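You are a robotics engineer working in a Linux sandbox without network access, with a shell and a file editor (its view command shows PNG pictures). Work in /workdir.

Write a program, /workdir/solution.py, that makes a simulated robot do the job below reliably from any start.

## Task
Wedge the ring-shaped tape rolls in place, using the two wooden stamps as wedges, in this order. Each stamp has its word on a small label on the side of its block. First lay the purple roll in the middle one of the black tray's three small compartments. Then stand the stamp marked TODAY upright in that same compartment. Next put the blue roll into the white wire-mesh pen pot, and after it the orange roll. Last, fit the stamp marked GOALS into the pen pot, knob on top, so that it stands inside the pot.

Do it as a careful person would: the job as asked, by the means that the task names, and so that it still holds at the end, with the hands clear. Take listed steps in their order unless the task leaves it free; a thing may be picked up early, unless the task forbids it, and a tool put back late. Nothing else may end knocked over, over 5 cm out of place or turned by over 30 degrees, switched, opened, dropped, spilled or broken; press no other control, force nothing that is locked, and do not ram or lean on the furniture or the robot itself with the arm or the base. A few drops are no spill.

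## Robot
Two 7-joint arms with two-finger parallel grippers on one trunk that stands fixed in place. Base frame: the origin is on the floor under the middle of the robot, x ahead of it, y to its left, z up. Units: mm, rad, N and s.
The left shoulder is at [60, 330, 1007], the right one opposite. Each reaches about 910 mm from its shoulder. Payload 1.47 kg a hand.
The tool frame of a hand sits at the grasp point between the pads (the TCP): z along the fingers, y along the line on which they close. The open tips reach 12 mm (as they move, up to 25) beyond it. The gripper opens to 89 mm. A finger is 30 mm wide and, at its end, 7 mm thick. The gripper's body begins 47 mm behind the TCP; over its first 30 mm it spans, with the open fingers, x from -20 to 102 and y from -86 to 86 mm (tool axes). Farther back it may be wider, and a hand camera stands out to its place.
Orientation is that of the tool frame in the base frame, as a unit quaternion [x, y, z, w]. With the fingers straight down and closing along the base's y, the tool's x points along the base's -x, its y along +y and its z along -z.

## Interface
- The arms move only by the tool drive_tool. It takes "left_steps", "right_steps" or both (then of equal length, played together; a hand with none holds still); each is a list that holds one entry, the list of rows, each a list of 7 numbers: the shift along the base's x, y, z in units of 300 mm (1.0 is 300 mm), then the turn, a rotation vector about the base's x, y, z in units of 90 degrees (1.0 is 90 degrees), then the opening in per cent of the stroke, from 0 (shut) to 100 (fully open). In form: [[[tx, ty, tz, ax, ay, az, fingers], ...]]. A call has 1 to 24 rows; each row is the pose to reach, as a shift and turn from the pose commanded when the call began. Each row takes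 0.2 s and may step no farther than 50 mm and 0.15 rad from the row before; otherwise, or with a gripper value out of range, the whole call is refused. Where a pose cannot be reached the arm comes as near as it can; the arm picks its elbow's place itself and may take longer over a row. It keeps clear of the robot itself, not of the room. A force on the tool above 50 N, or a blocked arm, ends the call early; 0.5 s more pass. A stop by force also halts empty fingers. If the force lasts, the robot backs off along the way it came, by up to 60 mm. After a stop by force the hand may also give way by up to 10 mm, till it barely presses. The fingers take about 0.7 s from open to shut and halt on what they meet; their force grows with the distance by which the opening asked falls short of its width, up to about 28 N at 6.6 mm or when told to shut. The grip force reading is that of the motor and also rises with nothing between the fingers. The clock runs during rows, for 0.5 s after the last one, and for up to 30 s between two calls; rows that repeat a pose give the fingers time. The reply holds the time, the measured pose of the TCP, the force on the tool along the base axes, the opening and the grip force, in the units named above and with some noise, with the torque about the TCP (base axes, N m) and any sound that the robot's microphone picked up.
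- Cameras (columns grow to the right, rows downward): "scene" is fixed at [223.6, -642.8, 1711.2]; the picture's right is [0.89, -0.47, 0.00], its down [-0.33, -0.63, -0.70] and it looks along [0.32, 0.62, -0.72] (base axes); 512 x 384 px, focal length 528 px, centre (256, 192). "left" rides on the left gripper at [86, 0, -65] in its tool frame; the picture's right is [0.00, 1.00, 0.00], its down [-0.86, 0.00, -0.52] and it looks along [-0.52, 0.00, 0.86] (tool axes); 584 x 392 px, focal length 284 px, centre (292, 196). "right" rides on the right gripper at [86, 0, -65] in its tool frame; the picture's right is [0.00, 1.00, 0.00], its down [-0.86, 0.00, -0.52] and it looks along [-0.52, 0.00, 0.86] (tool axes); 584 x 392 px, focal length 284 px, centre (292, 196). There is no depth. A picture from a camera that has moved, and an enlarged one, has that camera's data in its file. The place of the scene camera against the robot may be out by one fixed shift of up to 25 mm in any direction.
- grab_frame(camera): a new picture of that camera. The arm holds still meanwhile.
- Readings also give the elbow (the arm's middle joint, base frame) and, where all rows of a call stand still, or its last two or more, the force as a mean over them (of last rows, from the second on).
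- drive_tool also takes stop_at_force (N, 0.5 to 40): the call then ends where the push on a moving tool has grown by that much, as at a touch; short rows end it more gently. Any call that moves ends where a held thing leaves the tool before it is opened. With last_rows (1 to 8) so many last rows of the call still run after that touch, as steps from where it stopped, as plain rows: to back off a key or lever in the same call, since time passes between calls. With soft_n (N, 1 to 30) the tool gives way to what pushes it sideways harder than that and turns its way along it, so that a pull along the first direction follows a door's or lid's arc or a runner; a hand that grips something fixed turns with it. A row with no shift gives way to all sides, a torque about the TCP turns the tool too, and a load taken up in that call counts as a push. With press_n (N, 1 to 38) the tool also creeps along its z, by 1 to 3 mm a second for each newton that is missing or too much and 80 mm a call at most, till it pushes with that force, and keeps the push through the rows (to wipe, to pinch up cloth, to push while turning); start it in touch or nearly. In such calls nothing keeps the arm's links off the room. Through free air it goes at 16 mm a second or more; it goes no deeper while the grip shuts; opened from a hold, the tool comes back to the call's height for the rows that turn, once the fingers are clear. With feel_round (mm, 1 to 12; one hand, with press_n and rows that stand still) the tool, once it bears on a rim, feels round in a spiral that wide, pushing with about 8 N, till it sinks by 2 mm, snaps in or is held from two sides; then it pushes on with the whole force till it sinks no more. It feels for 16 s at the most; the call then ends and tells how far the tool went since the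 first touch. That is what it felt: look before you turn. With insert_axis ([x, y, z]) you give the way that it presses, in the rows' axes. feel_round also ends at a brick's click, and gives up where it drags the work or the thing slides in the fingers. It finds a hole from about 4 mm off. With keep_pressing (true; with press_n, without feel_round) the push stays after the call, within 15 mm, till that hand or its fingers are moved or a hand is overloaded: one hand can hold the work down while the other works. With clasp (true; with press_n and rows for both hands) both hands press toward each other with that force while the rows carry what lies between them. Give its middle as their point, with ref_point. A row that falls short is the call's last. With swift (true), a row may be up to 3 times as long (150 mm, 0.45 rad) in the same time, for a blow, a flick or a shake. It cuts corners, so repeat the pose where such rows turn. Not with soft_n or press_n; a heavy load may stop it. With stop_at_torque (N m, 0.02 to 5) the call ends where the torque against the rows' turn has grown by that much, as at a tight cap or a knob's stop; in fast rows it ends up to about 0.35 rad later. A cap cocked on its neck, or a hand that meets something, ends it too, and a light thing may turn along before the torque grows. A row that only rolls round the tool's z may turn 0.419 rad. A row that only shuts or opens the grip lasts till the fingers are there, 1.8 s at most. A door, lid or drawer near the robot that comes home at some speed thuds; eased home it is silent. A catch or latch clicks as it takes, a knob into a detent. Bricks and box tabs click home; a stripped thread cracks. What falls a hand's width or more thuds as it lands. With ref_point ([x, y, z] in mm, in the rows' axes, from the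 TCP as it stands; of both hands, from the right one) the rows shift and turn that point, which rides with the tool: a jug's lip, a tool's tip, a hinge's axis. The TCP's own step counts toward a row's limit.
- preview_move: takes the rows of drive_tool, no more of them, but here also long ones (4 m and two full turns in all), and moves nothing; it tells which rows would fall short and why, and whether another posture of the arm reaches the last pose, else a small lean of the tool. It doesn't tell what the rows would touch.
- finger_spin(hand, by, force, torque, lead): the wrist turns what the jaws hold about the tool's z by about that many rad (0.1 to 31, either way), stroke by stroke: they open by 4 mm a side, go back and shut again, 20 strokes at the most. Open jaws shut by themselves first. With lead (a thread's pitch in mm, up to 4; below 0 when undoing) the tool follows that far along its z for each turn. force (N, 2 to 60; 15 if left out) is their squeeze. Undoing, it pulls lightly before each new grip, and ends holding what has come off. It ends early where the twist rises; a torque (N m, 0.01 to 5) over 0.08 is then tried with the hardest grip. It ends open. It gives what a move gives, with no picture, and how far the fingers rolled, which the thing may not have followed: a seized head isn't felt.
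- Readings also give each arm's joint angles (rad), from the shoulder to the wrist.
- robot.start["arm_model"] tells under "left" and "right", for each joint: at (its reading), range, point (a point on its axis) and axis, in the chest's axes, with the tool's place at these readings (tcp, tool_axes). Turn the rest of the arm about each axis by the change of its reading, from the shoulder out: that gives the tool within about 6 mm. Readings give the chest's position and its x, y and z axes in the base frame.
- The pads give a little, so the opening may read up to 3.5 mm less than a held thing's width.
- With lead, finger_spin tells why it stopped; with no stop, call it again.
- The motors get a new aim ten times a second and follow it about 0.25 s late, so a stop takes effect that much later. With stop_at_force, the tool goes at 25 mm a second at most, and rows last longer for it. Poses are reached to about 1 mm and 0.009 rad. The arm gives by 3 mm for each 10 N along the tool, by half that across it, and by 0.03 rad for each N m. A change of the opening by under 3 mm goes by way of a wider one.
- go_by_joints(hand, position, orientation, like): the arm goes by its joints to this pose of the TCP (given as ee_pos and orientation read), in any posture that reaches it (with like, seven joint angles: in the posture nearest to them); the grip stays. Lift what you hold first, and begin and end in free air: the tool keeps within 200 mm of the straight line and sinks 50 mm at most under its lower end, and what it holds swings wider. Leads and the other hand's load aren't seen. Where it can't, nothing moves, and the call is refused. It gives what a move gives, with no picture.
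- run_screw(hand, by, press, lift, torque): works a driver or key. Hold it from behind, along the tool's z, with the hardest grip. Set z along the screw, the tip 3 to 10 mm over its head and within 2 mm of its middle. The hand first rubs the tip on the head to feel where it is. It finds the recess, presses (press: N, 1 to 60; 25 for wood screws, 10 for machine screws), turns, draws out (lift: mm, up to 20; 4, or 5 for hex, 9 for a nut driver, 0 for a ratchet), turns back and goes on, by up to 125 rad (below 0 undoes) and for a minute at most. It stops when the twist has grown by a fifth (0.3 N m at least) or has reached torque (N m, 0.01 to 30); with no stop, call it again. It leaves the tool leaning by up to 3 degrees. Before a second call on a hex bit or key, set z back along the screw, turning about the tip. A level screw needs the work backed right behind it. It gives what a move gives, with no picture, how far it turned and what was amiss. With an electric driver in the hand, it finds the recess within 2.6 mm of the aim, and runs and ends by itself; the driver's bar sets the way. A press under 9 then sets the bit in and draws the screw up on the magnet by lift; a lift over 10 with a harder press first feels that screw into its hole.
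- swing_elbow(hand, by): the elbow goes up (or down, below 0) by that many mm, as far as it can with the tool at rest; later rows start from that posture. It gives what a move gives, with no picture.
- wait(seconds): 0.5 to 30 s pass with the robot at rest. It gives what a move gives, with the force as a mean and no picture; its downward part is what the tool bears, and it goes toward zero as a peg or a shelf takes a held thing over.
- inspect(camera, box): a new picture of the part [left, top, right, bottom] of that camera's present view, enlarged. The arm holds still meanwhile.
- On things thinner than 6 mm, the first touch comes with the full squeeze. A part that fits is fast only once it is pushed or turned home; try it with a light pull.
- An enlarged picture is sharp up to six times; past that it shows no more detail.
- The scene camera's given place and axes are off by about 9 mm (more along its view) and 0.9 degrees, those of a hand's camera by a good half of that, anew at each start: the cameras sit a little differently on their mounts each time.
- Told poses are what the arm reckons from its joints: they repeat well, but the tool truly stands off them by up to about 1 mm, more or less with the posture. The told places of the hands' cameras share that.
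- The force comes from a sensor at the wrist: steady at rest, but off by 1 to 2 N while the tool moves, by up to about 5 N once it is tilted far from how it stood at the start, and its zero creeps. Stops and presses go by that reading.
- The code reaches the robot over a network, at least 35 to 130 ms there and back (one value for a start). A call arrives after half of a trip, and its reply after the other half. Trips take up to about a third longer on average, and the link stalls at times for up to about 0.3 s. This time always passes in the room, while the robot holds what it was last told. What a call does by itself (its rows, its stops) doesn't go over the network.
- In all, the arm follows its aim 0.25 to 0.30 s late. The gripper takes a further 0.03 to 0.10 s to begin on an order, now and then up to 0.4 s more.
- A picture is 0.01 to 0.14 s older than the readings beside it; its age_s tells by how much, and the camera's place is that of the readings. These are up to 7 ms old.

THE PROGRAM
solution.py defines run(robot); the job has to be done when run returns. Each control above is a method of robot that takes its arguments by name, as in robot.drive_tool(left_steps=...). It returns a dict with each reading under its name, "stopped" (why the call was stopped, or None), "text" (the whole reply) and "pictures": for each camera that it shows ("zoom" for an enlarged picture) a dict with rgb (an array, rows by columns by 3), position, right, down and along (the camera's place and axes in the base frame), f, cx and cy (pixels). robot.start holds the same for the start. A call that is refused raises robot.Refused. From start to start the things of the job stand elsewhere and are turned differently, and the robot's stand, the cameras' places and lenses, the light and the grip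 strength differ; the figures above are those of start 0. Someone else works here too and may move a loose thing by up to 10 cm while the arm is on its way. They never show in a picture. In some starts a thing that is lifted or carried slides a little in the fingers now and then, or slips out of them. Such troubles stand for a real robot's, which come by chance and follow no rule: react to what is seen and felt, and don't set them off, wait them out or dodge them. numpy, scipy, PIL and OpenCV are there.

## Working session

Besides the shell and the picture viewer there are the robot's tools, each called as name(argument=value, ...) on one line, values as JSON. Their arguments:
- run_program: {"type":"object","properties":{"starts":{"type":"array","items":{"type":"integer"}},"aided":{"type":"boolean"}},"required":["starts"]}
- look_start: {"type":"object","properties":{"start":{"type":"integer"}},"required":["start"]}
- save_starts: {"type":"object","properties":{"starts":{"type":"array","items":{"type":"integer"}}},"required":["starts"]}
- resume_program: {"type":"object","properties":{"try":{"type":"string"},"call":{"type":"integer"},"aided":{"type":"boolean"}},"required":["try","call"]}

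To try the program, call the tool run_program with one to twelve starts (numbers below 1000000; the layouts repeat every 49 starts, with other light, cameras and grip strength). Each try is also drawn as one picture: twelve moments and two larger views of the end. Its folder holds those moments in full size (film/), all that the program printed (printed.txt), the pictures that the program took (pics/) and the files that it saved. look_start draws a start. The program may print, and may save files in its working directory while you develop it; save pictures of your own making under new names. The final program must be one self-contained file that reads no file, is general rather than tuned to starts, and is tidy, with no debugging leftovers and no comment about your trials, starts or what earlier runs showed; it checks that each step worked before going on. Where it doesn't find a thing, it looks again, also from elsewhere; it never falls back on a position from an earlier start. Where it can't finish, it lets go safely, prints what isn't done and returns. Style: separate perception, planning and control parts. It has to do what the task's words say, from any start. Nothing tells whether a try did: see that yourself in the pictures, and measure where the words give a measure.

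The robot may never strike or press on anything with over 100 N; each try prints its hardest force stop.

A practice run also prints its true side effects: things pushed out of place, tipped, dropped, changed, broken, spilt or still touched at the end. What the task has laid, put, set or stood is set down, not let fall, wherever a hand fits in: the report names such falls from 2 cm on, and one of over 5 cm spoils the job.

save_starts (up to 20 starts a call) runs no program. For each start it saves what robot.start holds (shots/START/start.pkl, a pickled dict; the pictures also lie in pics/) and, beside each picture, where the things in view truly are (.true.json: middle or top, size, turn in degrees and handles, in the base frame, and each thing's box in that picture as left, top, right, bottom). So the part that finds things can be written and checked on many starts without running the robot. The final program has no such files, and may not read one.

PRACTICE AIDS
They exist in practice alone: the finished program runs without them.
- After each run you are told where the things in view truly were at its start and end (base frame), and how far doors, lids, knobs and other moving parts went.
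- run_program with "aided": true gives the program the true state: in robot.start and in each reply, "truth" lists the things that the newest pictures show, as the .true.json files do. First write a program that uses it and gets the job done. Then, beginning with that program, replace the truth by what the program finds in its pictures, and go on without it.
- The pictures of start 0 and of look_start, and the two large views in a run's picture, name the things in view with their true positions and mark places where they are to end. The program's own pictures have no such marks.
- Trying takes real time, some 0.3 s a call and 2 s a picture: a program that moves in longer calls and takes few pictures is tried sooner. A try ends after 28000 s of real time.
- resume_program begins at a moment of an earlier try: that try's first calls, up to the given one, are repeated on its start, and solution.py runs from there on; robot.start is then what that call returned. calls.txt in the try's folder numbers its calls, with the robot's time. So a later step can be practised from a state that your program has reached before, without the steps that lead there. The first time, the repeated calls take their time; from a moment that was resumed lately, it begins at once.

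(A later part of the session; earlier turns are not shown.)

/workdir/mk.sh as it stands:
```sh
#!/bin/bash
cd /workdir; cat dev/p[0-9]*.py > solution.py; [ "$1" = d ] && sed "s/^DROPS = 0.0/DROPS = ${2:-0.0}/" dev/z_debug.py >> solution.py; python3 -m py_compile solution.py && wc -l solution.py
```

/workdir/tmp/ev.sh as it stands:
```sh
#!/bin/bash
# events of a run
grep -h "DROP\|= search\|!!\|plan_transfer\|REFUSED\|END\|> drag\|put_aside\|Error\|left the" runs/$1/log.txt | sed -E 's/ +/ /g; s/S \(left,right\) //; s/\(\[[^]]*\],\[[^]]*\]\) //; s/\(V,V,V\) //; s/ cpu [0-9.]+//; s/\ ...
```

```bash
cd /workdir && for s in 68 71 76 85; do echo == $s; tmp/ev.sh 030_start$s 190 | head -24; done; grep -n -A28 "> lower.*StampInPot" runs/030_start68/log.txt | head -90 | cut -c1-190
```

```text
== 68
 43.0 c28 = plan_transfer purple RollInCell -> T(4.5 right w42+15 [693.9 -273.6 779.6 y-45 l-0 r0] RollInCell)
 89.7 c37 DROP purple [588.1 -4.9 822.2 y-31.0 t0.2]
 103.8 c46 = search purple -> ((0.83,purple[588.0 -5.0 753.8 y-82.6 t0.0])) ERR [ 0. 1. -0.2]
 103.8 c46 = plan_transfer purple RollInCell -> T(17.5 left w42+7 [581.0 -10.3 793.8 y37 l44 r0] RollInCell)
 189.2 c78 = plan_transfer TODAY StampInCell -> T(0.4 right w31+15 [516.3 -482.8 816.3 y31 l-0 r-0] StampInCell) 
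 222.7 c98 = plan_transfer blue RollInPot -> T(3.5 left w42+15 [560.2 233.7 778.1 y30 l-0 r-0] RollInPot)
 259.2 c116 = plan_transfer orange RollInPot -> T(4.7 left w42+15 [698.0 517.6 776.1 y-60 l0 r0] RollInPot) 
 284.6 c131 = plan_transfer GOALS StampInPot -> T(4.4 right w31+15 [591.5 -503.6 816.0 y-62 l20 r0] StampInPot)
 310.1 c142 > put_aside right
 328.2 c150 = plan_transfer GOALS StampInPot -> T(2.3 left w31+15 [550.6 101.2 814.2 y30 l-0 r0] StampInPot)
 403.2 c185 END [] 
== 71
 43.0 c28 = plan_transfer purple RollInCell -> T(6.9 right w42+15 [661.5 -204.0 789.1 y-15 l20 r-0] RollInCell)
 80.8 c38 DROP purple [767.1 -62.6 820.3 y-10.0 t0.4]
 107.5 c50 = search purple -> ((0.82,purple[766.7 -61.1 753.2 y117.2 t0.0]),(0.33,purple[767.9 -61.5 753.2 y0.0 t0.0])) ERR [-0.3 -0.1 -0.8]
 107.5 c50 = plan_transfer purple RollInCell -> T(inf None None None)
 107.5 c50 > drag right purple [767.5 -61.1 795.8 y0 l30 r0] [788.3 -54.0 795.8 y0 l30 r0]
 163.8 c67 = search purple -> ((0.83,purple[775.7 -58.3 753.2 y158.0 t0.0]),(0.34,purple[777.1 -58.0 753.2 y-0.0 t0.0])) ERR [-0.3 -0.3 -0.8]
 163.8 c67 = plan_transfer purple RollInCell -> T(13.9 right w42+15 [774.3 -61.6 793.7 y68 l28 r0] RollInCell)
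 194.3 c76 > put_aside right
 207.8 c85 = plan_transfer purple RollInCell -> T(6.3 right w42+15 [559.1 -52.2 788.2 y75 l20 r0] RollInCell)
 240.9 c105 = plan_transfer TODAY StampInCell -> T(2.9 right w31+15 [461.1 -359.2 815.0 y-69 l28 r0] StampInCell) 
 254.9 c112 . drive r 17 [740.4 -103.0 873.3 y15 l27 r-0] w 0.0 F [0.9, 1.8, -1.3] q 0.1 0.7 0.2 1.6 -0.3 0.5 0.3 STOP stopped in row 15 (right hand): the held thing left the tool; the comma
 254.9 c112 !! Trouble the TODAY thing slipped out
 275.3 c120 = search TODAY -> ((0.71,stamp[710.1 -224.8 764.5 y123.8 t88.9]),(0.15,stamp[860.6 -134.3 784.9 y157 l-74 r41]),(0.10,stamp[747.7 -203.5 749.2 y49.7 t0.0]),..4) ERR [-0.6 -0.1 0.
 275.3 c120 = plan_transfer TODAY StampInCell -> T(19.2 right w16+15 [703.3 -201.3 793.8 y-56 l5 r-1] OnDesk)
 321.1 c130 . drive r 23 [698.0 -205.1 986.2 y-55 l5 r-1] w 0.0 F [-0.2, -1.2, 0.1] q 0.0 0.6 0.3 1.2 -0.3 1.3 1.3 STOP stopped in row 7 (right hand): the held thing left the tool; the comma
 321.1 c130 !! Trouble the TODAY thing slipped out
 329.9 c136 = search TODAY -> ((0.77,stamp[625.3 -182.8 784.5 y174 l-71 r0]),(0.15,stamp[667.9 -185.6 749.2 y165.6 t0.0]),(0.11,stamp[621.2 -362.5 812.4 y-59 l-35 r-15]),..5) ERR [-1.2 0.2 -
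 329.9 c136 = plan_transfer TODAY StampInCell -> T(20.5 right w16+15 [642.7 -201.3 815.9 y84 l5 r-19] OnDesk)
 394.6 c160 = search TODAY -> ((0.72,stamp[592.4 -31.8 784.0 y-151 l71 r0]),(0.08,stamp[421.9 -130.5 783.7 y-96 l-56 r48]),(0.07,stamp[405.8 -64.0 769.5 y-3.3 t97.3]),..5) ERR [-0.8 -0.9 -0.
 394.6 c160 = plan_transfer TODAY StampInCell -> T(9.6 left w31+15 [538.0 -62.4 781.0 y-151 l-37 r0] StampInCell)
 454.9 c186 = plan_transfer blue RollInPot -> T(3.4 left w42+15 [502.4 257.5 777.5 y-30 l0 r0] RollInPot)
 480.8 c201 = plan_transfer orange RollInPot -> T(4.0 left w42+15 [437.7 459.9 775.5 y-0 l0 r0] RollInPot) 
 503.6 c216 = plan_transfer GOALS StampInPot -> T(6.1 right w31+15 [616.0 -340.3 815.7 y-36 l-0 r0] OnDesk)
 551.1 c234 = plan_transfer GOALS StampInPot -> T(2.2 left w31+15 [519.2 70.0 815.7 y30 l0 r0] StampInPot)
== 76
 42.6 c28 = plan_transfer purple RollInCell -> T(6.7 right w42+15 [644.4 -345.3 790.0 y-45 l20 r-0] RollInCell)
 78.6 c38 DROP purple [805.8 -91.3 821.3 y35.8 t0.3]
 103.2 c49 = search purple (V,V) -> ((0.69,purple[808.1 -93.1 754.1 y37.2 t0.0]),(0.38,purple[807.8 -96.0 754.1 y0.0 t0.0])) ERR [ 1.1 -0.1 0.1] 
 110.4 c53 = search purple (V,V) -> ((0.81,purple[807.3 -93.1 754.1 y66.3 t0.0]),(0.45,purple[807.2 -96.0 754.1 y-0.0 t0.0])) ERR [ 0.3 -0.1 0.1] 
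 110.4 c53 = plan_transfer purple RollInCell -> T(18.8 left w42+7 [800.2 -83.4 793.0 y-54 l52 r0] RollInCell)
 167.0 c81 = plan_transfer TODAY StampInCell -> T(2.4 right w31+15 [514.7 -251.4 816.2 y-41 l20 r0] StampInCell) 
 200.2 c100 = plan_transfer blue RollInPot -> T(3.2 left w42+15 [563.3 215.9 778.3 y30 l-0 r0] RollInPot)
 239.6 c119 = plan_transfer orange RollInPot -> T(4.5 left w42+15 [554.4 437.7 776.3 y0 l0 r0] RollInPot) 
 281.6 c138 = plan_transfer GOALS StampInPot -> T(2.0 right w31+15 [443.2 -270.5 816.6 y-26 l-0 r0] StampInPot)
 339.5 c164 END [] 
== 85
 42.4 c28 = plan_transfer purple RollInCell -> T(9.9 right w42+15 [597.5 -231.6 789.8 y-75 l44 r0] RollInCell)
 90.8 c38 DROP purple [855.7 4.2 821.2 y37.2 t0.1]
 123.1 c50 = search purple (V,V) -> ((0.73,purple[857.1 2.7 753.8 y-162.7 t0.0]),(0.37,purple[857.3 -0.8 753.8 y-0.0 t0.0])) ERR [ 0.1 -0.3 -0.2] 
 123.1 c50 = plan_transfer purple RollInCell -> T(17.0 right w42+7 [849.6 -2.1 793.8 y32 l44 r0] RollInCell)
 177.6 c75 = plan_transfer TODAY StampInCell -> T(4.9 right w31+15 [453.0 -384.2 815.2 y-81 l36 r0] StampInCell) 
 226.7 c98 = plan_transfer blue RollInPot -> T(3.2 left w42+15 [468.9 173.0 778.0 y30 l-0 r0] RollInPot)
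 244.6 c103 !! Trouble the blue thing was moved
 244.6 c103 = plan_transfer blue RollInPot -> T(3.0 left w42+15 [504.0 96.6 778.0 y30 l0 r-0] RollInPot)
 269.6 c118 = plan_transfer orange RollInPot -> T(4.1 left w42+15 [463.9 335.8 776.0 y45 l-0 r0] RollInPot) 
 291.1 c133 = plan_transfer GOALS StampInPot -> T(2.3 left w31+15 [459.2 -148.4 816.3 y0 l-0 r-0] StampInPot)
 342.0 c159 END [] 
273: 358.2 c161   > lower left StampInPot [654.6 179.8 778.8 y135.0 t0.0]
274- 359.8 c162     . drive l 3 f [649.0 183.4 924.9 y30 l2 r9] w 30.4 F [0.2, -0.2, -0.2] q -2.0 -0.8 1.9 1.6 0.9 1.2 0.2  
275- 361.3 c163     . drive l 4 f [649.9 184.9 913.6 y30 l2 r9] w 30.4 F [0.1, 0.1, -0.1] q -2.1 -0.8 2.0 1.6 0.9 1.2 0.2  
276- 362.3 c164     . drive l 2 f [646.9 187.8 913.9 y30 l3 r9] w 30.4 F [0.2, -0.3, 0.0] q -2.0 -0.8 1.9 1.7 0.9 1.2 0.2  
277- 363.4 c165     . drive l 4 f [647.0 187.9 913.7 y30 l3 r9] w 30.4 F [0.2, -0.1, 0.5] q -2.0 -0.8 1.9 1.7 0.9 1.2 0.2 STOP stopped in row 2 (left hand): the force on the tool changed by 
278- 364.4 c166     . drive l 2  [646.6 188.0 926.1 y30 l2 r9] w 30.4 F [0.2, 0.0, -0.2] q -2.0 -0.8 1.9 1.6 0.9 1.2 0.2  
279- 364.4 c166   < lower  -> False  
280- 364.4 c166   > line_up left StampInPot
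281- 367.2 c167     . drive l 10  [653.8 180.0 928.1 y-15 l0 r-0] w 30.4 F [0.1, 0.0, -0.3] q -2.2 -0.8 2.1 1.4 0.7 1.3 -0.4  
282- 367.2 c168     VIEW 47
283- 367.2 c168     = fit_held stamp[654.2 180.1 860.7 y90.0 t0.4] V -> ([654.2 180.1 860.7 y90.0 t0.4],0.73) s0.73 d[0. 0. 0. 0. 0. 0.] ERR [-2.   1.  -2.3] yaw 0.0 
284- 367.2 c168     = track pot (V) -> True [654.4 179.6 749.8 y-0.0 t0.0] s0.71 ERR [-0.6  0.6  0. ] 
285- 367.2 c168   < line_up  -> [654.4 179.6 778.8 y90.0 t0.0]  
286: 367.2 c168   > lower left StampInPot [654.4 179.6 778.8 y90.0 t0.0]
287- 368.8 c169     . drive l 3 f [655.4 172.9 925.5 y-15 l-2 r-9] w 30.4 F [0.3, 0.4, 0.0] q -2.1 -0.9 2.0 1.3 0.6 1.4 -0.3  
288- 370.4 c170     . drive l 5 f [654.2 172.2 912.3 y-15 l-2 r-9] w 30.4 F [0.5, 0.2, -0.3] q -2.1 -0.9 2.0 1.4 0.6 1.3 -0.3  
289- 372.2 c171     . drive l 2 f [654.7 168.5 913.9 y-15 l-2 r-8] w 30.4 F [-0.3, 0.2, 2.2] q -2.1 -0.9 2.0 1.4 0.6 1.3 -0.3  
290- 373.7 c172     . drive l 4 f [653.4 171.3 904.1 y-15 l-2 r-7] w 30.4 F [-0.1, -0.3, -0.1] q -2.1 -0.9 2.1 1.4 0.6 1.3 -0.3 STOP stopped in row 4 (left hand): the force on the tool chang
291- 374.5 c173     . drive l 1 f [655.0 172.0 902.8 y-15 l-2 r-7] w 30.4 F [-0.3, -0.2, -0.3] q -2.1 -0.9 2.1 1.4 0.6 1.3 -0.3  
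292- 375.9 c174     . drive l 3 f [654.1 179.2 900.2 y-15 l0 r0] w 30.4 F [-0.2, -0.1, 0.0] q -2.2 -0.8 2.1 1.5 0.7 1.3 -0.4  
293- 379.9 c175     . drive l 13 f [654.4 179.2 851.1 y-15 l0 r0] w 30.4 F [0.2, -0.4, -0.1] q -2.2 -0.9 2.1 1.5 0.8 1.2 -0.4  
294- 382.2 c176     . drive l 7 f [654.9 179.7 845.5 y-15 l-0 r0] w 30.4 F [0.1, -0.4, 0.8] q -2.2 -0.9 2.1 1.5 0.8 1.2 -0.4 STOP stopped in row 7 (left hand): the force on the tool changed 
295- 383.8 c177     . drive l 3 f [655.1 180.0 845.5 y-15 l0 r0] w 30.4 F [0.1, -0.2, 1.0] q -2.2 -0.9 2.1 1.5 0.8 1.2 -0.4 STOP stopped in row 3 (left hand): the force on the tool changed b
296- 383.8 c177   < lower  -> True  
297- 383.8 c177   > let_go left
298- 385.0 c178     . drive l 2  [654.9 179.8 845.3 y-15 l0 r0] w 34.9 F [0.1, -0.5, 0.3] q -2.2 -0.9 2.1 1.5 0.8 1.2 -0.4  
299- 387.5 c179     . drive l 9  [654.9 180.2 895.8 y-15 l0 r0] w 34.9 F [-0.1, -0.3, 0.0] q -2.2 -0.8 2.1 1.5 0.7 1.3 -0.4  
300- 387.5 c179   > inspect GOALS StampInPot
301- 390.1 c180     . drive l 7  [570.2 194.3 1006.5 y-14 l20 r-0] w 88.8 F [0.5, 0.0, 0.5] q -1.2 -0.4 1.4 2.1 0.6 0.8 -0.4  
302- 390.1 c181     VIEW 48
303- 390.1 c181     = track pot (V) -> True [660.4 179.5 749.8 y-0.0 t0.0] s0.78 ERR [-0.6  0.5  0. ] 
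304- 390.1 c181     = track GOALS (V) [30.  30.   3.   0.1  0.1  0.5] -> True [663.5 179.8 777.9 y86.7 t0.2] s0.70 ERR [-0.4  0.9 -1.1] yaw 0.7 
305- 390.1 c181 > inspect TODAY StampInCell
306- 394.2 c182   . drive l 12  [482.3 26.4 982.4 y-34 l20 r-0] w 88.8 F [0.1, 0.0, 0.4] q -0.9 -0.5 1.4 2.2 0.7 0.8 -0.4  
307- 394.2 c183   VIEW 49
308- 394.2 c183   = track tray (V) -> True [570.4 -79.2 749.8 y178.8 t0.0] s0.81 ERR [-0.1  0.4 -0.2] yaw -0.2 
309- 394.2 c183   = track TODAY (V) [30.  30.   3.   0.1  0.1  0.5] -> True [559.4 -5.8 753.2 y88.9 t0.2] s0.74 ERR [ 0.3  0.3 -0.8] yaw -0.1 
310- 394.2 c183 > do_step TODAY StampInCell
311- 394.2 c183 > finish 
312- 399.9 c184   . drive l 23  [308.6 346.9 1046.7 y8 l7 r0] w 88.8 F [0.2, 0.0, -0.1] q -0.7 -1.0 0.4 2.5 0.4 1.5 -0.4  
313- 403.2 c185   . drive l 13  [269.9 469.2 1079.7 y30 l0 r0] w 88.8 F [0.3, -0.2, 0.2] q -1.0 -0.8 0.2 2.4 0.2 1.6 -0.3  
314- 403.2 c185 END [] 
```

```bash
cd /workdir && cp /tmp/dev_backup_027/p*.py dev/ && ./mk.sh && grep -c -E "fallen|_log|pickle|truth|DROPS" solution.py; grep -n -E "print\(|woodiness|free_spots\(self" solution.py; awk 'length>120' solution.py | wc -l; md5sum solution.py
```

```text
2213 solution.py
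0
846:            woodiness = min(wood[covered].sum() / (0.68 * covered.sum() + 1.0), 1.0)
847:            sureness = max(sureness * woodiness ** 2, sureness - 0.22)
2088:        name, spots = arm.held, free_spots(self.scene, self.arms, arm.held, 3)
2155:                print("Trying again:", reason)
2202:                print("The", arm.hand, "hand is not clear:", trouble)
2210:        print("Stopped:", reason)
2213:        print("Not done:", text)
0
27fa483387a1125af902d53ebb3db286  solution.py
```

run_program(starts=[40,41,42,43,44,45,46,47,48,100,120,133])

```text
start 40: the program ran to its end; ended at 357 s after 171 calls; force stops 0; side effects: none; picture: runs/031_start40/film.png
truly, at the start (base frame, mm): washi tape roll middle [667.0, -223.0, 760.0], turned 82.0 degrees; tray top [507.0, -30.0, 754.0], turned -90.0 degrees; rubber stamp middle [448.0, -250.0, 789.0], turned -104.0 degrees; washi tape roll middle [381.0, 253.0, 757.0], turned -156.0 degrees; pen pot middle [531.0, 429.0, 799.0], turned -5.0 degrees; washi tape roll middle [402.0, 320.0, 755.0], turned 77.0 degrees; rubber stamp middle [517.0, -495.0, 789.0], turned -82.0 degrees; pen pot top [531.0, 429.0, 754.0], turned -5.0 degrees; drawer tray middle [580.0, -30.0, 767.0], turned -90.0 degrees
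truly, at the end (base frame, mm): washi tape roll middle [507.0, -54.0, 764.0], turned -177.0 degrees; tray top [507.0, -30.0, 754.0], turned -90.0 degrees; rubber stamp middle [507.0, -18.0, 793.0], turned -180.0 degrees; washi tape roll middle [531.0, 429.0, 761.0], turned -148.0 degrees; pen pot middle [532.0, 429.0, 799.0], turned -5.0 degrees; rubber stamp middle [531.0, 428.0, 818.0], turned -45.0 degrees; pen pot top [532.0, 429.0, 754.0], turned -5.0 degrees
truly, parts that move: pink sticker book cover turns from 0 (shut) to 180 (open) degrees: -0 at the start, -0 to -0 on the way, -0 at the end; grey notebook cover turns from 0 (shut) to 180 (open) degrees: -0 at the start, -0 to -0 on the way, -0 at the end; yellow notebook cover turns from 0 (shut) to 180 (open) degrees: 0 at the start, 0 to 0 on the way, 0 at the end; key ring turns from 0 (shut) to 120 (open) degrees: -3.5 at the start, -3.5 to -3.5 on the way, -3.5 at the end; zip pull turns from 0 (shut) to 25 (open) degrees: -5.5 at the start, -5.5 to -5.5 on the way, -5.5 at the end; lobster clasp turns from 0 (shut) to 110 (open) degrees: -1.4 at the start, -1.4 to -1.4 on the way, -1.4 at the end; white memo book cover turns from 0 (shut) to 180 (open) degrees: -0 at the start, -0 to -0 on the way, -0 at the end; black sticker album cover turns from 0 (shut) to 180 (open) degrees: -0 at the start, -0 to -0 on the way, -0 at the end
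Trying again: the grip on the purple thing failed

start 41: the program ran to its end; ended at 637 s after 261 calls; force stops 0; side effects: none; picture: runs/031_start41/film.png
truly, at the start (base frame, mm): washi tape roll middle [586.0, -231.0, 760.0], turned -6.0 degrees; tray top [636.0, 12.0, 754.0], turned 97.0 degrees; rubber stamp middle [437.0, -372.0, 789.0], turned -138.0 degrees; washi tape roll middle [349.0, 352.0, 757.0], turned -151.0 degrees; pen pot middle [778.0, 127.0, 799.0], turned -160.0 degrees; washi tape roll middle [340.0, 521.0, 755.0], turned -152.0 degrees; rubber stamp middle [358.0, -543.0, 789.0], turned 54.0 degrees; pen pot top [778.0, 127.0, 754.0], turned -160.0 degrees; drawer tray middle [564.0, 3.0, 767.0], turned 97.0 degrees
truly, at the end (base frame, mm): washi tape roll middle [640.0, -12.0, 764.0], turned 11.0 degrees; tray top [636.0, 10.0, 754.0], turned 97.0 degrees; rubber stamp middle [633.0, 24.0, 793.0], turned -174.0 degrees; washi tape roll middle [776.0, 129.0, 761.0], turned -173.0 degrees; pen pot middle [777.0, 126.0, 799.0], turned -160.0 degrees; washi tape roll middle [778.0, 131.0, 774.0], turned -157.0 degrees; rubber stamp middle [777.0, 127.0, 818.0], turned 17.0 degrees; pen pot top [777.0, 126.0, 754.0], turned -160.0 degrees
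truly, parts that move: pink sticker book cover turns from 0 (shut) to 180 (open) degrees: -0 at the start, -0 to -0 on the way, -0 at the end; zip pull turns from 0 (shut) to 25 (open) degrees: -5.5 at the start, -5.5 to -5.5 on the way, -5.5 at the end; key ring turns from 0 (shut) to 120 (open) degrees: -3.5 at the start, -3.5 to -3.5 on the way, -3.5 at the end; lobster clasp turns from 0 (shut) to 110 (open) degrees: -1.4 at the start, -1.4 to -1.4 on the way, -1.4 at the end; white memo book cover turns from 0 (shut) to 180 (open) degrees: -0 at the start, -0 to -0 on the way, -0 at the end; black sticker album cover turns from 0 (shut) to 180 (open) degrees: -0 at the start, -0 to -0 on the way, -0 at the end; yellow notebook cover turns from 0 (shut) to 180 (open) degrees: 0 at the start, 0 to 0 on the way, 0 at the end; grey notebook cover turns from 0 (shut) to 180 (open) degrees: -0 at the start, -0 to -0 on the way, -0 at the end
Trying again: the blue thing slipped out
Trying again: the GOALS thing slipped out
Trying again: the arm does not get there

start 42: the program ran to its end; ended at 264 s after 136 calls; force stops 0; side effects: none; picture: runs/031_start42/film.png
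truly, at the start (base frame, mm): washi tape roll middle [649.0, -269.0, 760.0], turned -107.0 degrees; tray top [686.0, -152.0, 754.0], turned 10.0 degrees; rubber stamp middle [489.0, -503.0, 789.0], turned -8.0 degrees; washi tape roll middle [462.0, 122.0, 757.0], turned 155.0 degrees; pen pot middle [621.0, 149.0, 799.0], turned 39.0 degrees; washi tape roll middle [688.0, 475.0, 755.0], turned 71.0 degrees; rubber stamp middle [758.0, -423.0, 789.0], turned -12.0 degrees; pen pot top [621.0, 149.0, 754.0], turned 39.0 degrees
truly, at the end (base frame, mm): washi tape roll middle [662.0, -156.0, 764.0], turned -114.0 degrees; tray top [685.0, -151.0, 754.0], turned 10.0 degrees; rubber stamp middle [699.0, -150.0, 793.0], turned 100.0 degrees; washi tape roll middle [620.0, 148.0, 761.0], turned 163.0 degrees; pen pot middle [621.0, 149.0, 799.0], turned 39.0 degrees; washi tape roll middle [620.0, 148.0, 774.0], turned 73.0 degrees; rubber stamp middle [621.0, 149.0, 818.0], turned 60.0 degrees; pen pot top [621.0, 149.0, 754.0], turned 39.0 degrees
truly, parts that move: pink sticker book cover turns from 0 (shut) to 180 (open) degrees: -0 at the start, -0 to -0 on the way, -0 at the end; zip pull turns from 0 (shut) to 25 (open) degrees: -5.5 at the start, -5.5 to -5.5 on the way, -5.5 at the end; grey notebook cover turns from 0 (shut) to 180 (open) degrees: -0 at the start, -0 to -0 on the way, -0 at the end; key ring turns from 0 (shut) to 120 (open) degrees: -3.5 at the start, -3.5 to -3.5 on the way, -3.5 at the end; black sticker album cover turns from 0 (shut) to 180 (open) degrees: -0 at the start, -0 to -0 on the way, -0 at the end; white memo book cover turns from 0 (shut) to 180 (open) degrees: -0 at the start, -0 to -0 on the way, -0 at the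 end; yellow notebook cover turns from 0 (shut) to 180 (open) degrees: 0 at the start, 0 to 0 on the way, 0 at the end; acrylic charm turns from 0 (shut) to 120 (open) degrees: -6.6 at the start, -6.6 to -6.6 on the way, -6.6 at the end

start 43: the program ran to its end; ended at 448 s after 204 calls; force stops 0; side effects: none; picture: runs/031_start43/film.png
truly, at the start (base frame, mm): washi tape roll middle [869.0, -206.0, 760.0], turned -133.0 degrees; tray top [591.0, -85.0, 754.0], turned -91.0 degrees; rubber stamp middle [813.0, -390.0, 789.0], turned 100.0 degrees; washi tape roll middle [529.0, 155.0, 757.0], turned -65.0 degrees; pen pot middle [682.0, 171.0, 799.0], turned 98.0 degrees; washi tape roll middle [559.0, 347.0, 755.0], turned -43.0 degrees; rubber stamp middle [664.0, -606.0, 789.0], turned -102.0 degrees; pen pot top [682.0, 171.0, 754.0], turned 98.0 degrees
truly, at the end (base frame, mm): washi tape roll middle [590.0, -62.0, 764.0], turned 16.0 degrees; tray top [591.0, -85.0, 754.0], turned -91.0 degrees; rubber stamp middle [589.0, -98.0, 793.0], turned -1.0 degrees; washi tape roll middle [680.0, 170.0, 761.0], turned -58.0 degrees; pen pot middle [681.0, 171.0, 799.0], turned 98.0 degrees; washi tape roll middle [680.0, 170.0, 774.0], turned -38.0 degrees; rubber stamp middle [682.0, 172.0, 818.0], turned -15.0 degrees; pen pot top [681.0, 171.0, 754.0], turned 98.0 degrees
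truly, parts that move: grey notebook cover turns from 0 (shut) to 180 (open) degrees: -0 at the start, -0 to -0 on the way, -0 at the end; yellow notebook cover turns from 0 (shut) to 180 (open) degrees: 0 at the start, 0 to 0 on the way, 0 at the end; zip pull turns from 0 (shut) to 25 (open) degrees: -5.5 at the start, -5.5 to -5.5 on the way, -5.5 at the end; black sticker album cover turns from 0 (shut) to 180 (open) degrees: -0 at the start, -0 to -0 on the way, -0 at the end; white memo book cover turns from 0 (shut) to 180 (open) degrees: -0 at the start, -0 to -0 on the way, -0 at the end; pink sticker book cover turns from 0 (shut) to 180 (open) degrees: -0 at the start, -0 to -0 on the way, -0 at the end
Trying again: the TODAY thing slipped out
Trying again: the TODAY thing slipped out

start 44: the program ran to its end; ended at 370 s after 195 calls; force stops 0; side effects: none; picture: runs/031_start44/film.png
truly, at the start (base frame, mm): washi tape roll middle [788.0, -390.0, 760.0], turned 104.0 degrees; tray top [595.0, -163.0, 754.0], turned 25.0 degrees; rubber stamp middle [679.0, -388.0, 789.0], turned -10.0 degrees; washi tape roll middle [591.0, 327.0, 757.0], turned 157.0 degrees; pen pot middle [638.0, 191.0, 799.0], turned 172.0 degrees; washi tape roll middle [662.0, 450.0, 755.0], turned -17.0 degrees; rubber stamp middle [640.0, -597.0, 789.0], turned 167.0 degrees; pen pot top [638.0, 191.0, 754.0], turned 172.0 degrees; drawer tray middle [564.0, -97.0, 767.0], turned 25.0 degrees
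truly, at the end (base frame, mm): washi tape roll middle [573.0, -173.0, 764.0], turned 172.0 degrees; tray top [592.0, -164.0, 754.0], turned 25.0 degrees; rubber stamp middle [605.0, -157.0, 793.0], turned 115.0 degrees; washi tape roll middle [636.0, 190.0, 761.0], turned 149.0 degrees; pen pot middle [637.0, 190.0, 799.0], turned 172.0 degrees; washi tape roll middle [638.0, 189.0, 774.0], turned -22.0 degrees; rubber stamp middle [637.0, 191.0, 818.0], turned -136.0 degrees; pen pot top [637.0, 190.0, 754.0], turned 172.0 degrees
truly, parts that move: zip pull turns from 0 (shut) to 25 (open) degrees: -5.5 at the start, -5.5 to -5.5 on the way, -5.5 at the end; yellow notebook cover turns from 0 (shut) to 180 (open) degrees: 0 at the start, 0 to 0 on the way, 0 at the end; grey notebook cover turns from 0 (shut) to 180 (open) degrees: -0 at the start, -0 to -0 on the way, -0 at the end; key ring turns from 0 (shut) to 120 (open) degrees: -3.5 at the start, -3.5 to -3.5 on the way, -3.5 at the end; black sticker album cover turns from 0 (shut) to 180 (open) degrees: -0 at the start, -0 to -0 on the way, -0 at the end; white memo book cover turns from 0 (shut) to 180 (open) degrees: -0 at the start, -0 to -0 on the way, -0 at the end; pink sticker book cover turns from 0 (shut) to 180 (open) degrees: -0 at the start, -0 to -0 on the way, -0 at the end
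Trying again: the TODAY thing slipped out
Trying again: the TODAY thing did not go into its place

start 45: the program ran to its end; ended at 267 s after 141 calls; force stops 0; side effects: none; picture: runs/031_start45/film.png
truly, at the start (base frame, mm): washi tape roll middle [705.0, -273.0, 760.0], turned -35.0 degrees; tray top [724.0, -110.0, 754.0], turned 15.0 degrees; rubber stamp middle [547.0, -474.0, 789.0], turned -123.0 degrees; washi tape roll middle [583.0, 328.0, 757.0], turned -11.0 degrees; pen pot middle [460.0, 142.0, 799.0], turned -159.0 degrees; washi tape roll middle [598.0, 471.0, 755.0], turned -28.0 degrees; rubber stamp middle [593.0, -379.0, 789.0], turned 38.0 degrees; pen pot top [460.0, 142.0, 754.0], turned -159.0 degrees
truly, at the end (base frame, mm): washi tape roll middle [701.0, -116.0, 764.0], turned -50.0 degrees; tray top [724.0, -110.0, 754.0], turned 15.0 degrees; rubber stamp middle [736.0, -106.0, 793.0], turned -75.0 degrees; washi tape roll middle [459.0, 141.0, 761.0], turned -8.0 degrees; pen pot middle [460.0, 141.0, 799.0], turned -159.0 degrees; washi tape roll middle [459.0, 141.0, 774.0], turned -22.0 degrees; rubber stamp middle [460.0, 142.0, 818.0], turned 75.0 degrees; pen pot top [460.0, 141.0, 754.0], turned -159.0 degrees
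truly, parts that move: pink sticker book cover turns from 0 (shut) to 180 (open) degrees: -0 at the start, -0 to -0 on the way, -0 at the end; grey notebook cover turns from 0 (shut) to 180 (open) degrees: -0 at the start, -0 to -0 on the way, -0 at the end; key ring turns from 0 (shut) to 120 (open) degrees: -3.5 at the start, -3.5 to -3.5 on the way, -3.5 at the end; zip pull turns from 0 (shut) to 25 (open) degrees: -5.5 at the start, -5.5 to -5.5 on the way, -5.5 at the end; white memo book cover turns from 0 (shut) to 180 (open) degrees: -0 at the start, -0 to -0 on the way, -0 at the end; black sticker album cover turns from 0 (shut) to 180 (open) degrees: -0 at the start, -0 to -0 on the way, -0 at the end; yellow notebook cover turns from 0 (shut) to 180 (open) degrees: 0 at the start, 0 to 0 on the way, 0 at the end
Trying again: the grip on the purple thing failed

start 46: the program ran to its end; ended at 276 s after 136 calls; force stops 0; side effects: none; picture: runs/031_start46/film.png
truly, at the start (base frame, mm): washi tape roll middle [670.0, -211.0, 760.0], turned -71.0 degrees; tray top [731.0, 51.0, 754.0], turned 96.0 degrees; rubber stamp middle [439.0, -80.0, 789.0], turned -98.0 degrees; washi tape roll middle [607.0, 339.0, 757.0], turned -170.0 degrees; pen pot middle [468.0, 367.0, 799.0], turned 117.0 degrees; washi tape roll middle [633.0, 567.0, 755.0], turned -112.0 degrees; rubber stamp middle [448.0, -477.0, 789.0], turned -172.0 degrees; pen pot top [468.0, 367.0, 754.0], turned 117.0 degrees
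truly, at the end (base frame, mm): washi tape roll middle [734.0, 27.0, 764.0], turned -5.0 degrees; tray top [731.0, 50.0, 754.0], turned 96.0 degrees; rubber stamp middle [729.0, 62.0, 793.0], turned -174.0 degrees; washi tape roll middle [467.0, 367.0, 761.0], turned -166.0 degrees; pen pot middle [467.0, 367.0, 799.0], turned 116.0 degrees; washi tape roll middle [467.0, 367.0, 774.0], turned -116.0 degrees; rubber stamp middle [467.0, 368.0, 818.0], turned -45.0 degrees; pen pot top [467.0, 367.0, 754.0], turned 116.0 degrees
truly, parts that move: pink sticker book cover turns from 0 (shut) to 180 (open) degrees: -0 at the start, -0 to -0 on the way, -0 at the end; zip pull turns from 0 (shut) to 25 (open) degrees: -5.5 at the start, -5.5 to -5.5 on the way, -5.5 at the end; white memo book cover turns from 0 (shut) to 180 (open) degrees: -0 at the start, -0 to -0 on the way, -0 at the end; yellow notebook cover turns from 0 (shut) to 180 (open) degrees: 0 at the start, 0 to 0 on the way, 0 at the end; grey notebook cover turns from 0 (shut) to 180 (open) degrees: -0 at the start, -0 to -0 on the way, -0 at the end; lobster clasp turns from 0 (shut) to 110 (open) degrees: -1.4 at the start, -1.4 to -1.4 on the way, -1.4 at the end

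start 47: the program ran to its end; ended at 428 s after 197 calls; force stops 0; side effects: none; picture: runs/031_start47/film.png
truly, at the start (base frame, mm): washi tape roll middle [675.0, -190.0, 760.0], turned -98.0 degrees; tray top [627.0, 84.0, 754.0], turned 179.0 degrees; rubber stamp middle [482.0, -238.0, 789.0], turned 79.0 degrees; washi tape roll middle [597.0, 415.0, 757.0], turned 16.0 degrees; pen pot middle [594.0, 250.0, 799.0], turned -58.0 degrees; washi tape roll middle [435.0, 436.0, 755.0], turned -159.0 degrees; rubber stamp middle [625.0, -408.0, 789.0], turned -127.0 degrees; pen pot top [594.0, 250.0, 754.0], turned -58.0 degrees
truly, at the end (base frame, mm): washi tape roll middle [601.0, 85.0, 764.0], turned -69.0 degrees; tray top [625.0, 84.0, 754.0], turned 179.0 degrees; rubber stamp middle [638.0, 84.0, 793.0], turned 89.0 degrees; washi tape roll middle [594.0, 249.0, 761.0], turned 25.0 degrees; pen pot middle [593.0, 249.0, 799.0], turned -57.0 degrees; washi tape roll middle [594.0, 249.0, 774.0], turned -160.0 degrees; rubber stamp middle [593.0, 250.0, 818.0], turned -15.0 degrees; pen pot top [593.0, 249.0, 754.0], turned -57.0 degrees
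truly, parts that move: pink sticker book cover turns from 0 (shut) to 180 (open) degrees: -0 at the start, -0 to -0 on the way, -0 at the end; white memo book cover turns from 0 (shut) to 180 (open) degrees: -0 at the start, -0 to -0 on the way, -0 at the end; yellow notebook cover turns from 0 (shut) to 180 (open) degrees: 0 at the start, 0 to 0 on the way, 0 at the end; grey notebook cover turns from 0 (shut) to 180 (open) degrees: -0 at the start, -0 to -0 on the way, -0 at the end
Trying again: the GOALS thing slipped out
Trying again: the GOALS thing slipped out
Trying again: the GOALS thing slipped out

start 48: the program ran to its end; ended at 306 s after 139 calls; force stops 0; side effects: none; picture: runs/031_start48/film.png
truly, at the start (base frame, mm): washi tape roll middle [759.0, -158.0, 760.0], turned 154.0 degrees; tray top [563.0, -141.0, 754.0], turned 5.0 degrees; rubber stamp middle [589.0, -477.0, 789.0], turned -73.0 degrees; washi tape roll middle [434.0, 218.0, 757.0], turned -161.0 degrees; pen pot middle [460.0, 318.0, 799.0], turned 179.0 degrees; washi tape roll middle [551.0, 409.0, 755.0], turned 18.0 degrees; rubber stamp middle [443.0, -614.0, 789.0], turned 126.0 degrees; pen pot top [460.0, 318.0, 754.0], turned 179.0 degrees; drawer tray middle [557.0, -68.0, 767.0], turned 5.0 degrees
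truly, at the end (base frame, mm): washi tape roll middle [587.0, -140.0, 764.0], turned 128.0 degrees; tray top [563.0, -141.0, 754.0], turned 5.0 degrees; rubber stamp middle [550.0, -142.0, 793.0], turned -85.0 degrees; washi tape roll middle [465.0, 391.0, 761.0], turned -143.0 degrees; pen pot middle [464.0, 392.0, 799.0], turned 178.0 degrees; washi tape roll middle [464.0, 394.0, 774.0], turned 20.0 degrees; rubber stamp middle [464.0, 392.0, 818.0], turned 165.0 degrees; pen pot top [464.0, 392.0, 754.0], turned 178.0 degrees
truly, parts that move: pink sticker book cover turns from 0 (shut) to 180 (open) degrees: -0 at the start, -0 to -0 on the way, -0 at the end; zip pull turns from 0 (shut) to 25 (open) degrees: -5.5 at the start, -5.5 to -5.5 on the way, -5.5 at the end; key ring turns from 0 (shut) to 120 (open) degrees: -3.5 at the start, -3.5 to -3.5 on the way, -3.5 at the end; black sticker album cover turns from 0 (shut) to 180 (open) degrees: -0 at the start, -0 to -0 on the way, -0 at the end; white memo book cover turns from 0 (shut) to 180 (open) degrees: -0 at the start, -0 to -0 on the way, -0 at the end; yellow notebook cover turns from 0 (shut) to 180 (open) degrees: 0 at the start, 0 to 0 on the way, 0 at the end

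start 100: the program ran to its end; ended at 308 s after 150 calls; force stops 0; side effects: none; picture: runs/031_start100/film.png
truly, at the start (base frame, mm): washi tape roll middle [779.0, -325.0, 760.0], turned 7.0 degrees; tray top [726.0, 43.0, 754.0], turned 153.0 degrees; rubber stamp middle [565.0, -242.0, 789.0], turned -7.0 degrees; washi tape roll middle [536.0, 305.0, 757.0], turned 170.0 degrees; pen pot middle [663.0, 291.0, 799.0], turned -69.0 degrees; washi tape roll middle [438.0, 348.0, 755.0], turned -69.0 degrees; rubber stamp middle [563.0, -449.0, 789.0], turned 167.0 degrees; pen pot top [663.0, 291.0, 754.0], turned -69.0 degrees
truly, at the end (base frame, mm): washi tape roll middle [747.0, 32.0, 764.0], turned -50.0 degrees; tray top [726.0, 41.0, 754.0], turned 153.0 degrees; rubber stamp middle [714.0, 48.0, 793.0], turned 63.0 degrees; washi tape roll middle [662.0, 290.0, 761.0], turned 167.0 degrees; pen pot middle [663.0, 291.0, 799.0], turned -69.0 degrees; washi tape roll middle [660.0, 292.0, 774.0], turned -77.0 degrees; rubber stamp middle [663.0, 291.0, 818.0], turned 179.0 degrees; pen pot top [663.0, 291.0, 754.0], turned -69.0 degrees
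truly, parts that move: pink sticker book cover turns from 0 (shut) to 180 (open) degrees: -0 at the start, -0 to -0 on the way, -0 at the end; zip pull turns from 0 (shut) to 25 (open) degrees: -5.5 at the start, -5.5 to -5.5 on the way, -5.5 at the end; key ring turns from 0 (shut) to 120 (open) degrees: -3.5 at the start, -3.5 to -3.5 on the way, -3.5 at the end; white memo book cover turns from 0 (shut) to 180 (open) degrees: -0 at the start, -0 to -0 on the way, -0 at the end; yellow notebook cover turns from 0 (shut) to 180 (open) degrees: 0 at the start, 0 to 0 on the way, 0 at the end; grey notebook cover turns from 0 (shut) to 180 (open) degrees: -0 at the start, -0 to -0 on the way, -0 at the end

start 120: the program ran to its end; ended at 344 s after 170 calls; force stops 0; side effects: none; picture: runs/031_start120/film.png
truly, at the start (base frame, mm): washi tape roll middle [664.0, -204.0, 760.0], turned -154.0 degrees; tray top [782.0, -55.0, 754.0], turned 20.0 degrees; rubber stamp middle [463.0, -361.0, 789.0], turned -174.0 degrees; washi tape roll middle [502.0, 258.0, 757.0], turned 148.0 degrees; pen pot middle [616.0, 349.0, 799.0], turned -37.0 degrees; washi tape roll middle [437.0, 460.0, 755.0], turned -157.0 degrees; rubber stamp middle [617.0, -340.0, 789.0], turned 99.0 degrees; pen pot top [616.0, 349.0, 754.0], turned -37.0 degrees
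truly, at the end (base frame, mm): washi tape roll middle [759.0, -64.0, 764.0], turned -169.0 degrees; tray top [781.0, -55.0, 754.0], turned 20.0 degrees; rubber stamp middle [792.0, -52.0, 793.0], turned 110.0 degrees; washi tape roll middle [616.0, 351.0, 761.0], turned 147.0 degrees; pen pot middle [616.0, 350.0, 799.0], turned -37.0 degrees; washi tape roll middle [616.0, 352.0, 774.0], turned -155.0 degrees; rubber stamp middle [617.0, 349.0, 818.0], turned 120.0 degrees; pen pot top [616.0, 350.0, 754.0], turned -37.0 degrees
truly, parts that move: pink sticker book cover turns from 0 (shut) to 180 (open) degrees: -0 at the start, -0 to -0 on the way, -0 at the end; white memo book cover turns from 0 (shut) to 180 (open) degrees: -0 at the start, -0 to -0 on the way, -0 at the end; yellow notebook cover turns from 0 (shut) to 180 (open) degrees: 0 at the start, 0 to 0 on the way, 0 at the end; grey notebook cover turns from 0 (shut) to 180 (open) degrees: -0 at the start, -0 to -0 on the way, -0 at the end
Trying again: the TODAY thing slipped out

start 133: the program ran to its end; ended at 324 s after 161 calls; force stops 0; side effects: none; picture: runs/031_start133/film.png
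truly, at the start (base frame, mm): washi tape roll middle [737.0, -318.0, 760.0], turned 177.0 degrees; tray top [683.0, -113.0, 754.0], turned 82.0 degrees; rubber stamp middle [586.0, -488.0, 789.0], turned 142.0 degrees; washi tape roll middle [632.0, 182.0, 757.0], turned 164.0 degrees; pen pot middle [584.0, 367.0, 799.0], turned 83.0 degrees; washi tape roll middle [697.0, 237.0, 755.0], turned 164.0 degrees; rubber stamp middle [537.0, -629.0, 789.0], turned 155.0 degrees; pen pot top [584.0, 367.0, 754.0], turned 83.0 degrees; drawer tray middle [611.0, -103.0, 767.0], turned 82.0 degrees
truly, at the end (base frame, mm): washi tape roll middle [679.0, -136.0, 764.0], turned 167.0 degrees; tray top [682.0, -114.0, 754.0], turned 82.0 degrees; rubber stamp middle [685.0, -101.0, 793.0], turned 172.0 degrees; pen pot middle [584.0, 367.0, 799.0], turned 83.0 degrees; washi tape roll middle [581.0, 365.0, 774.0], turned 157.0 degrees; rubber stamp middle [583.0, 366.0, 818.0], turned 165.0 degrees; pen pot top [584.0, 367.0, 754.0], turned 83.0 degrees
truly, parts that move: yellow notebook cover turns from 0 (shut) to 180 (open) degrees: 0 at the start, 0 to 0 on the way, 0 at the end; grey notebook cover turns from 0 (shut) to 180 (open) degrees: -0 at the start, -0 to -0 on the way, -0 at the end; black sticker album cover turns from 0 (shut) to 180 (open) degrees: -0 at the start, -0 to -0 on the way, -0 at the end; white memo book cover turns from 0 (shut) to 180 (open) degrees: -0 at the start, -0 to -0 on the way, -0 at the end; pink sticker book cover turns from 0 (shut) to 180 (open) degrees: -0 at the start, -0 to -0 on the way, -0 at the end
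Trying again: the GOALS thing slipped out
```

```bash
cd /workdir && python3 - <<'EOF'
import glob,cv2,numpy as np,os
S=[40,41,42,43,44,45,46,47,48,100,120,133]
rows=[]
for s in S:
    F=sorted(glob.glob(f'runs/031_start{s}/pics/*.png'))
    Z=[i for i,f in enumerate(F) if 'zoom' in f]
    pick=[F[Z[0]],F[Z[-1]],F[-2],F[-1]]
    ims=[]
    for f in pick:
        im=cv2.imread(f); im=(255*(im/255.)**0.75).astype(np.uint8)
        im=cv2.resize(im,(246,165),interpolation=cv2.INTER_AREA); cv2.putText(im,f'{s} '+os.path.basename(f)[:5],(2,14),0,0.5,(0,255,255),1); ims.append(im)
    rows.append(np.hstack(ims))
cv2.imwrite('tmp/v.png',np.hstack([np.vstack(rows[:6]),np.vstack(rows[6:])]))
EOF
md5sum solution.py runs/031_start40/solution.py
```

```text
27fa483387a1125af902d53ebb3db286  solution.py
27fa483387a1125af902d53ebb3db286  runs/031_start40/solution.py
```

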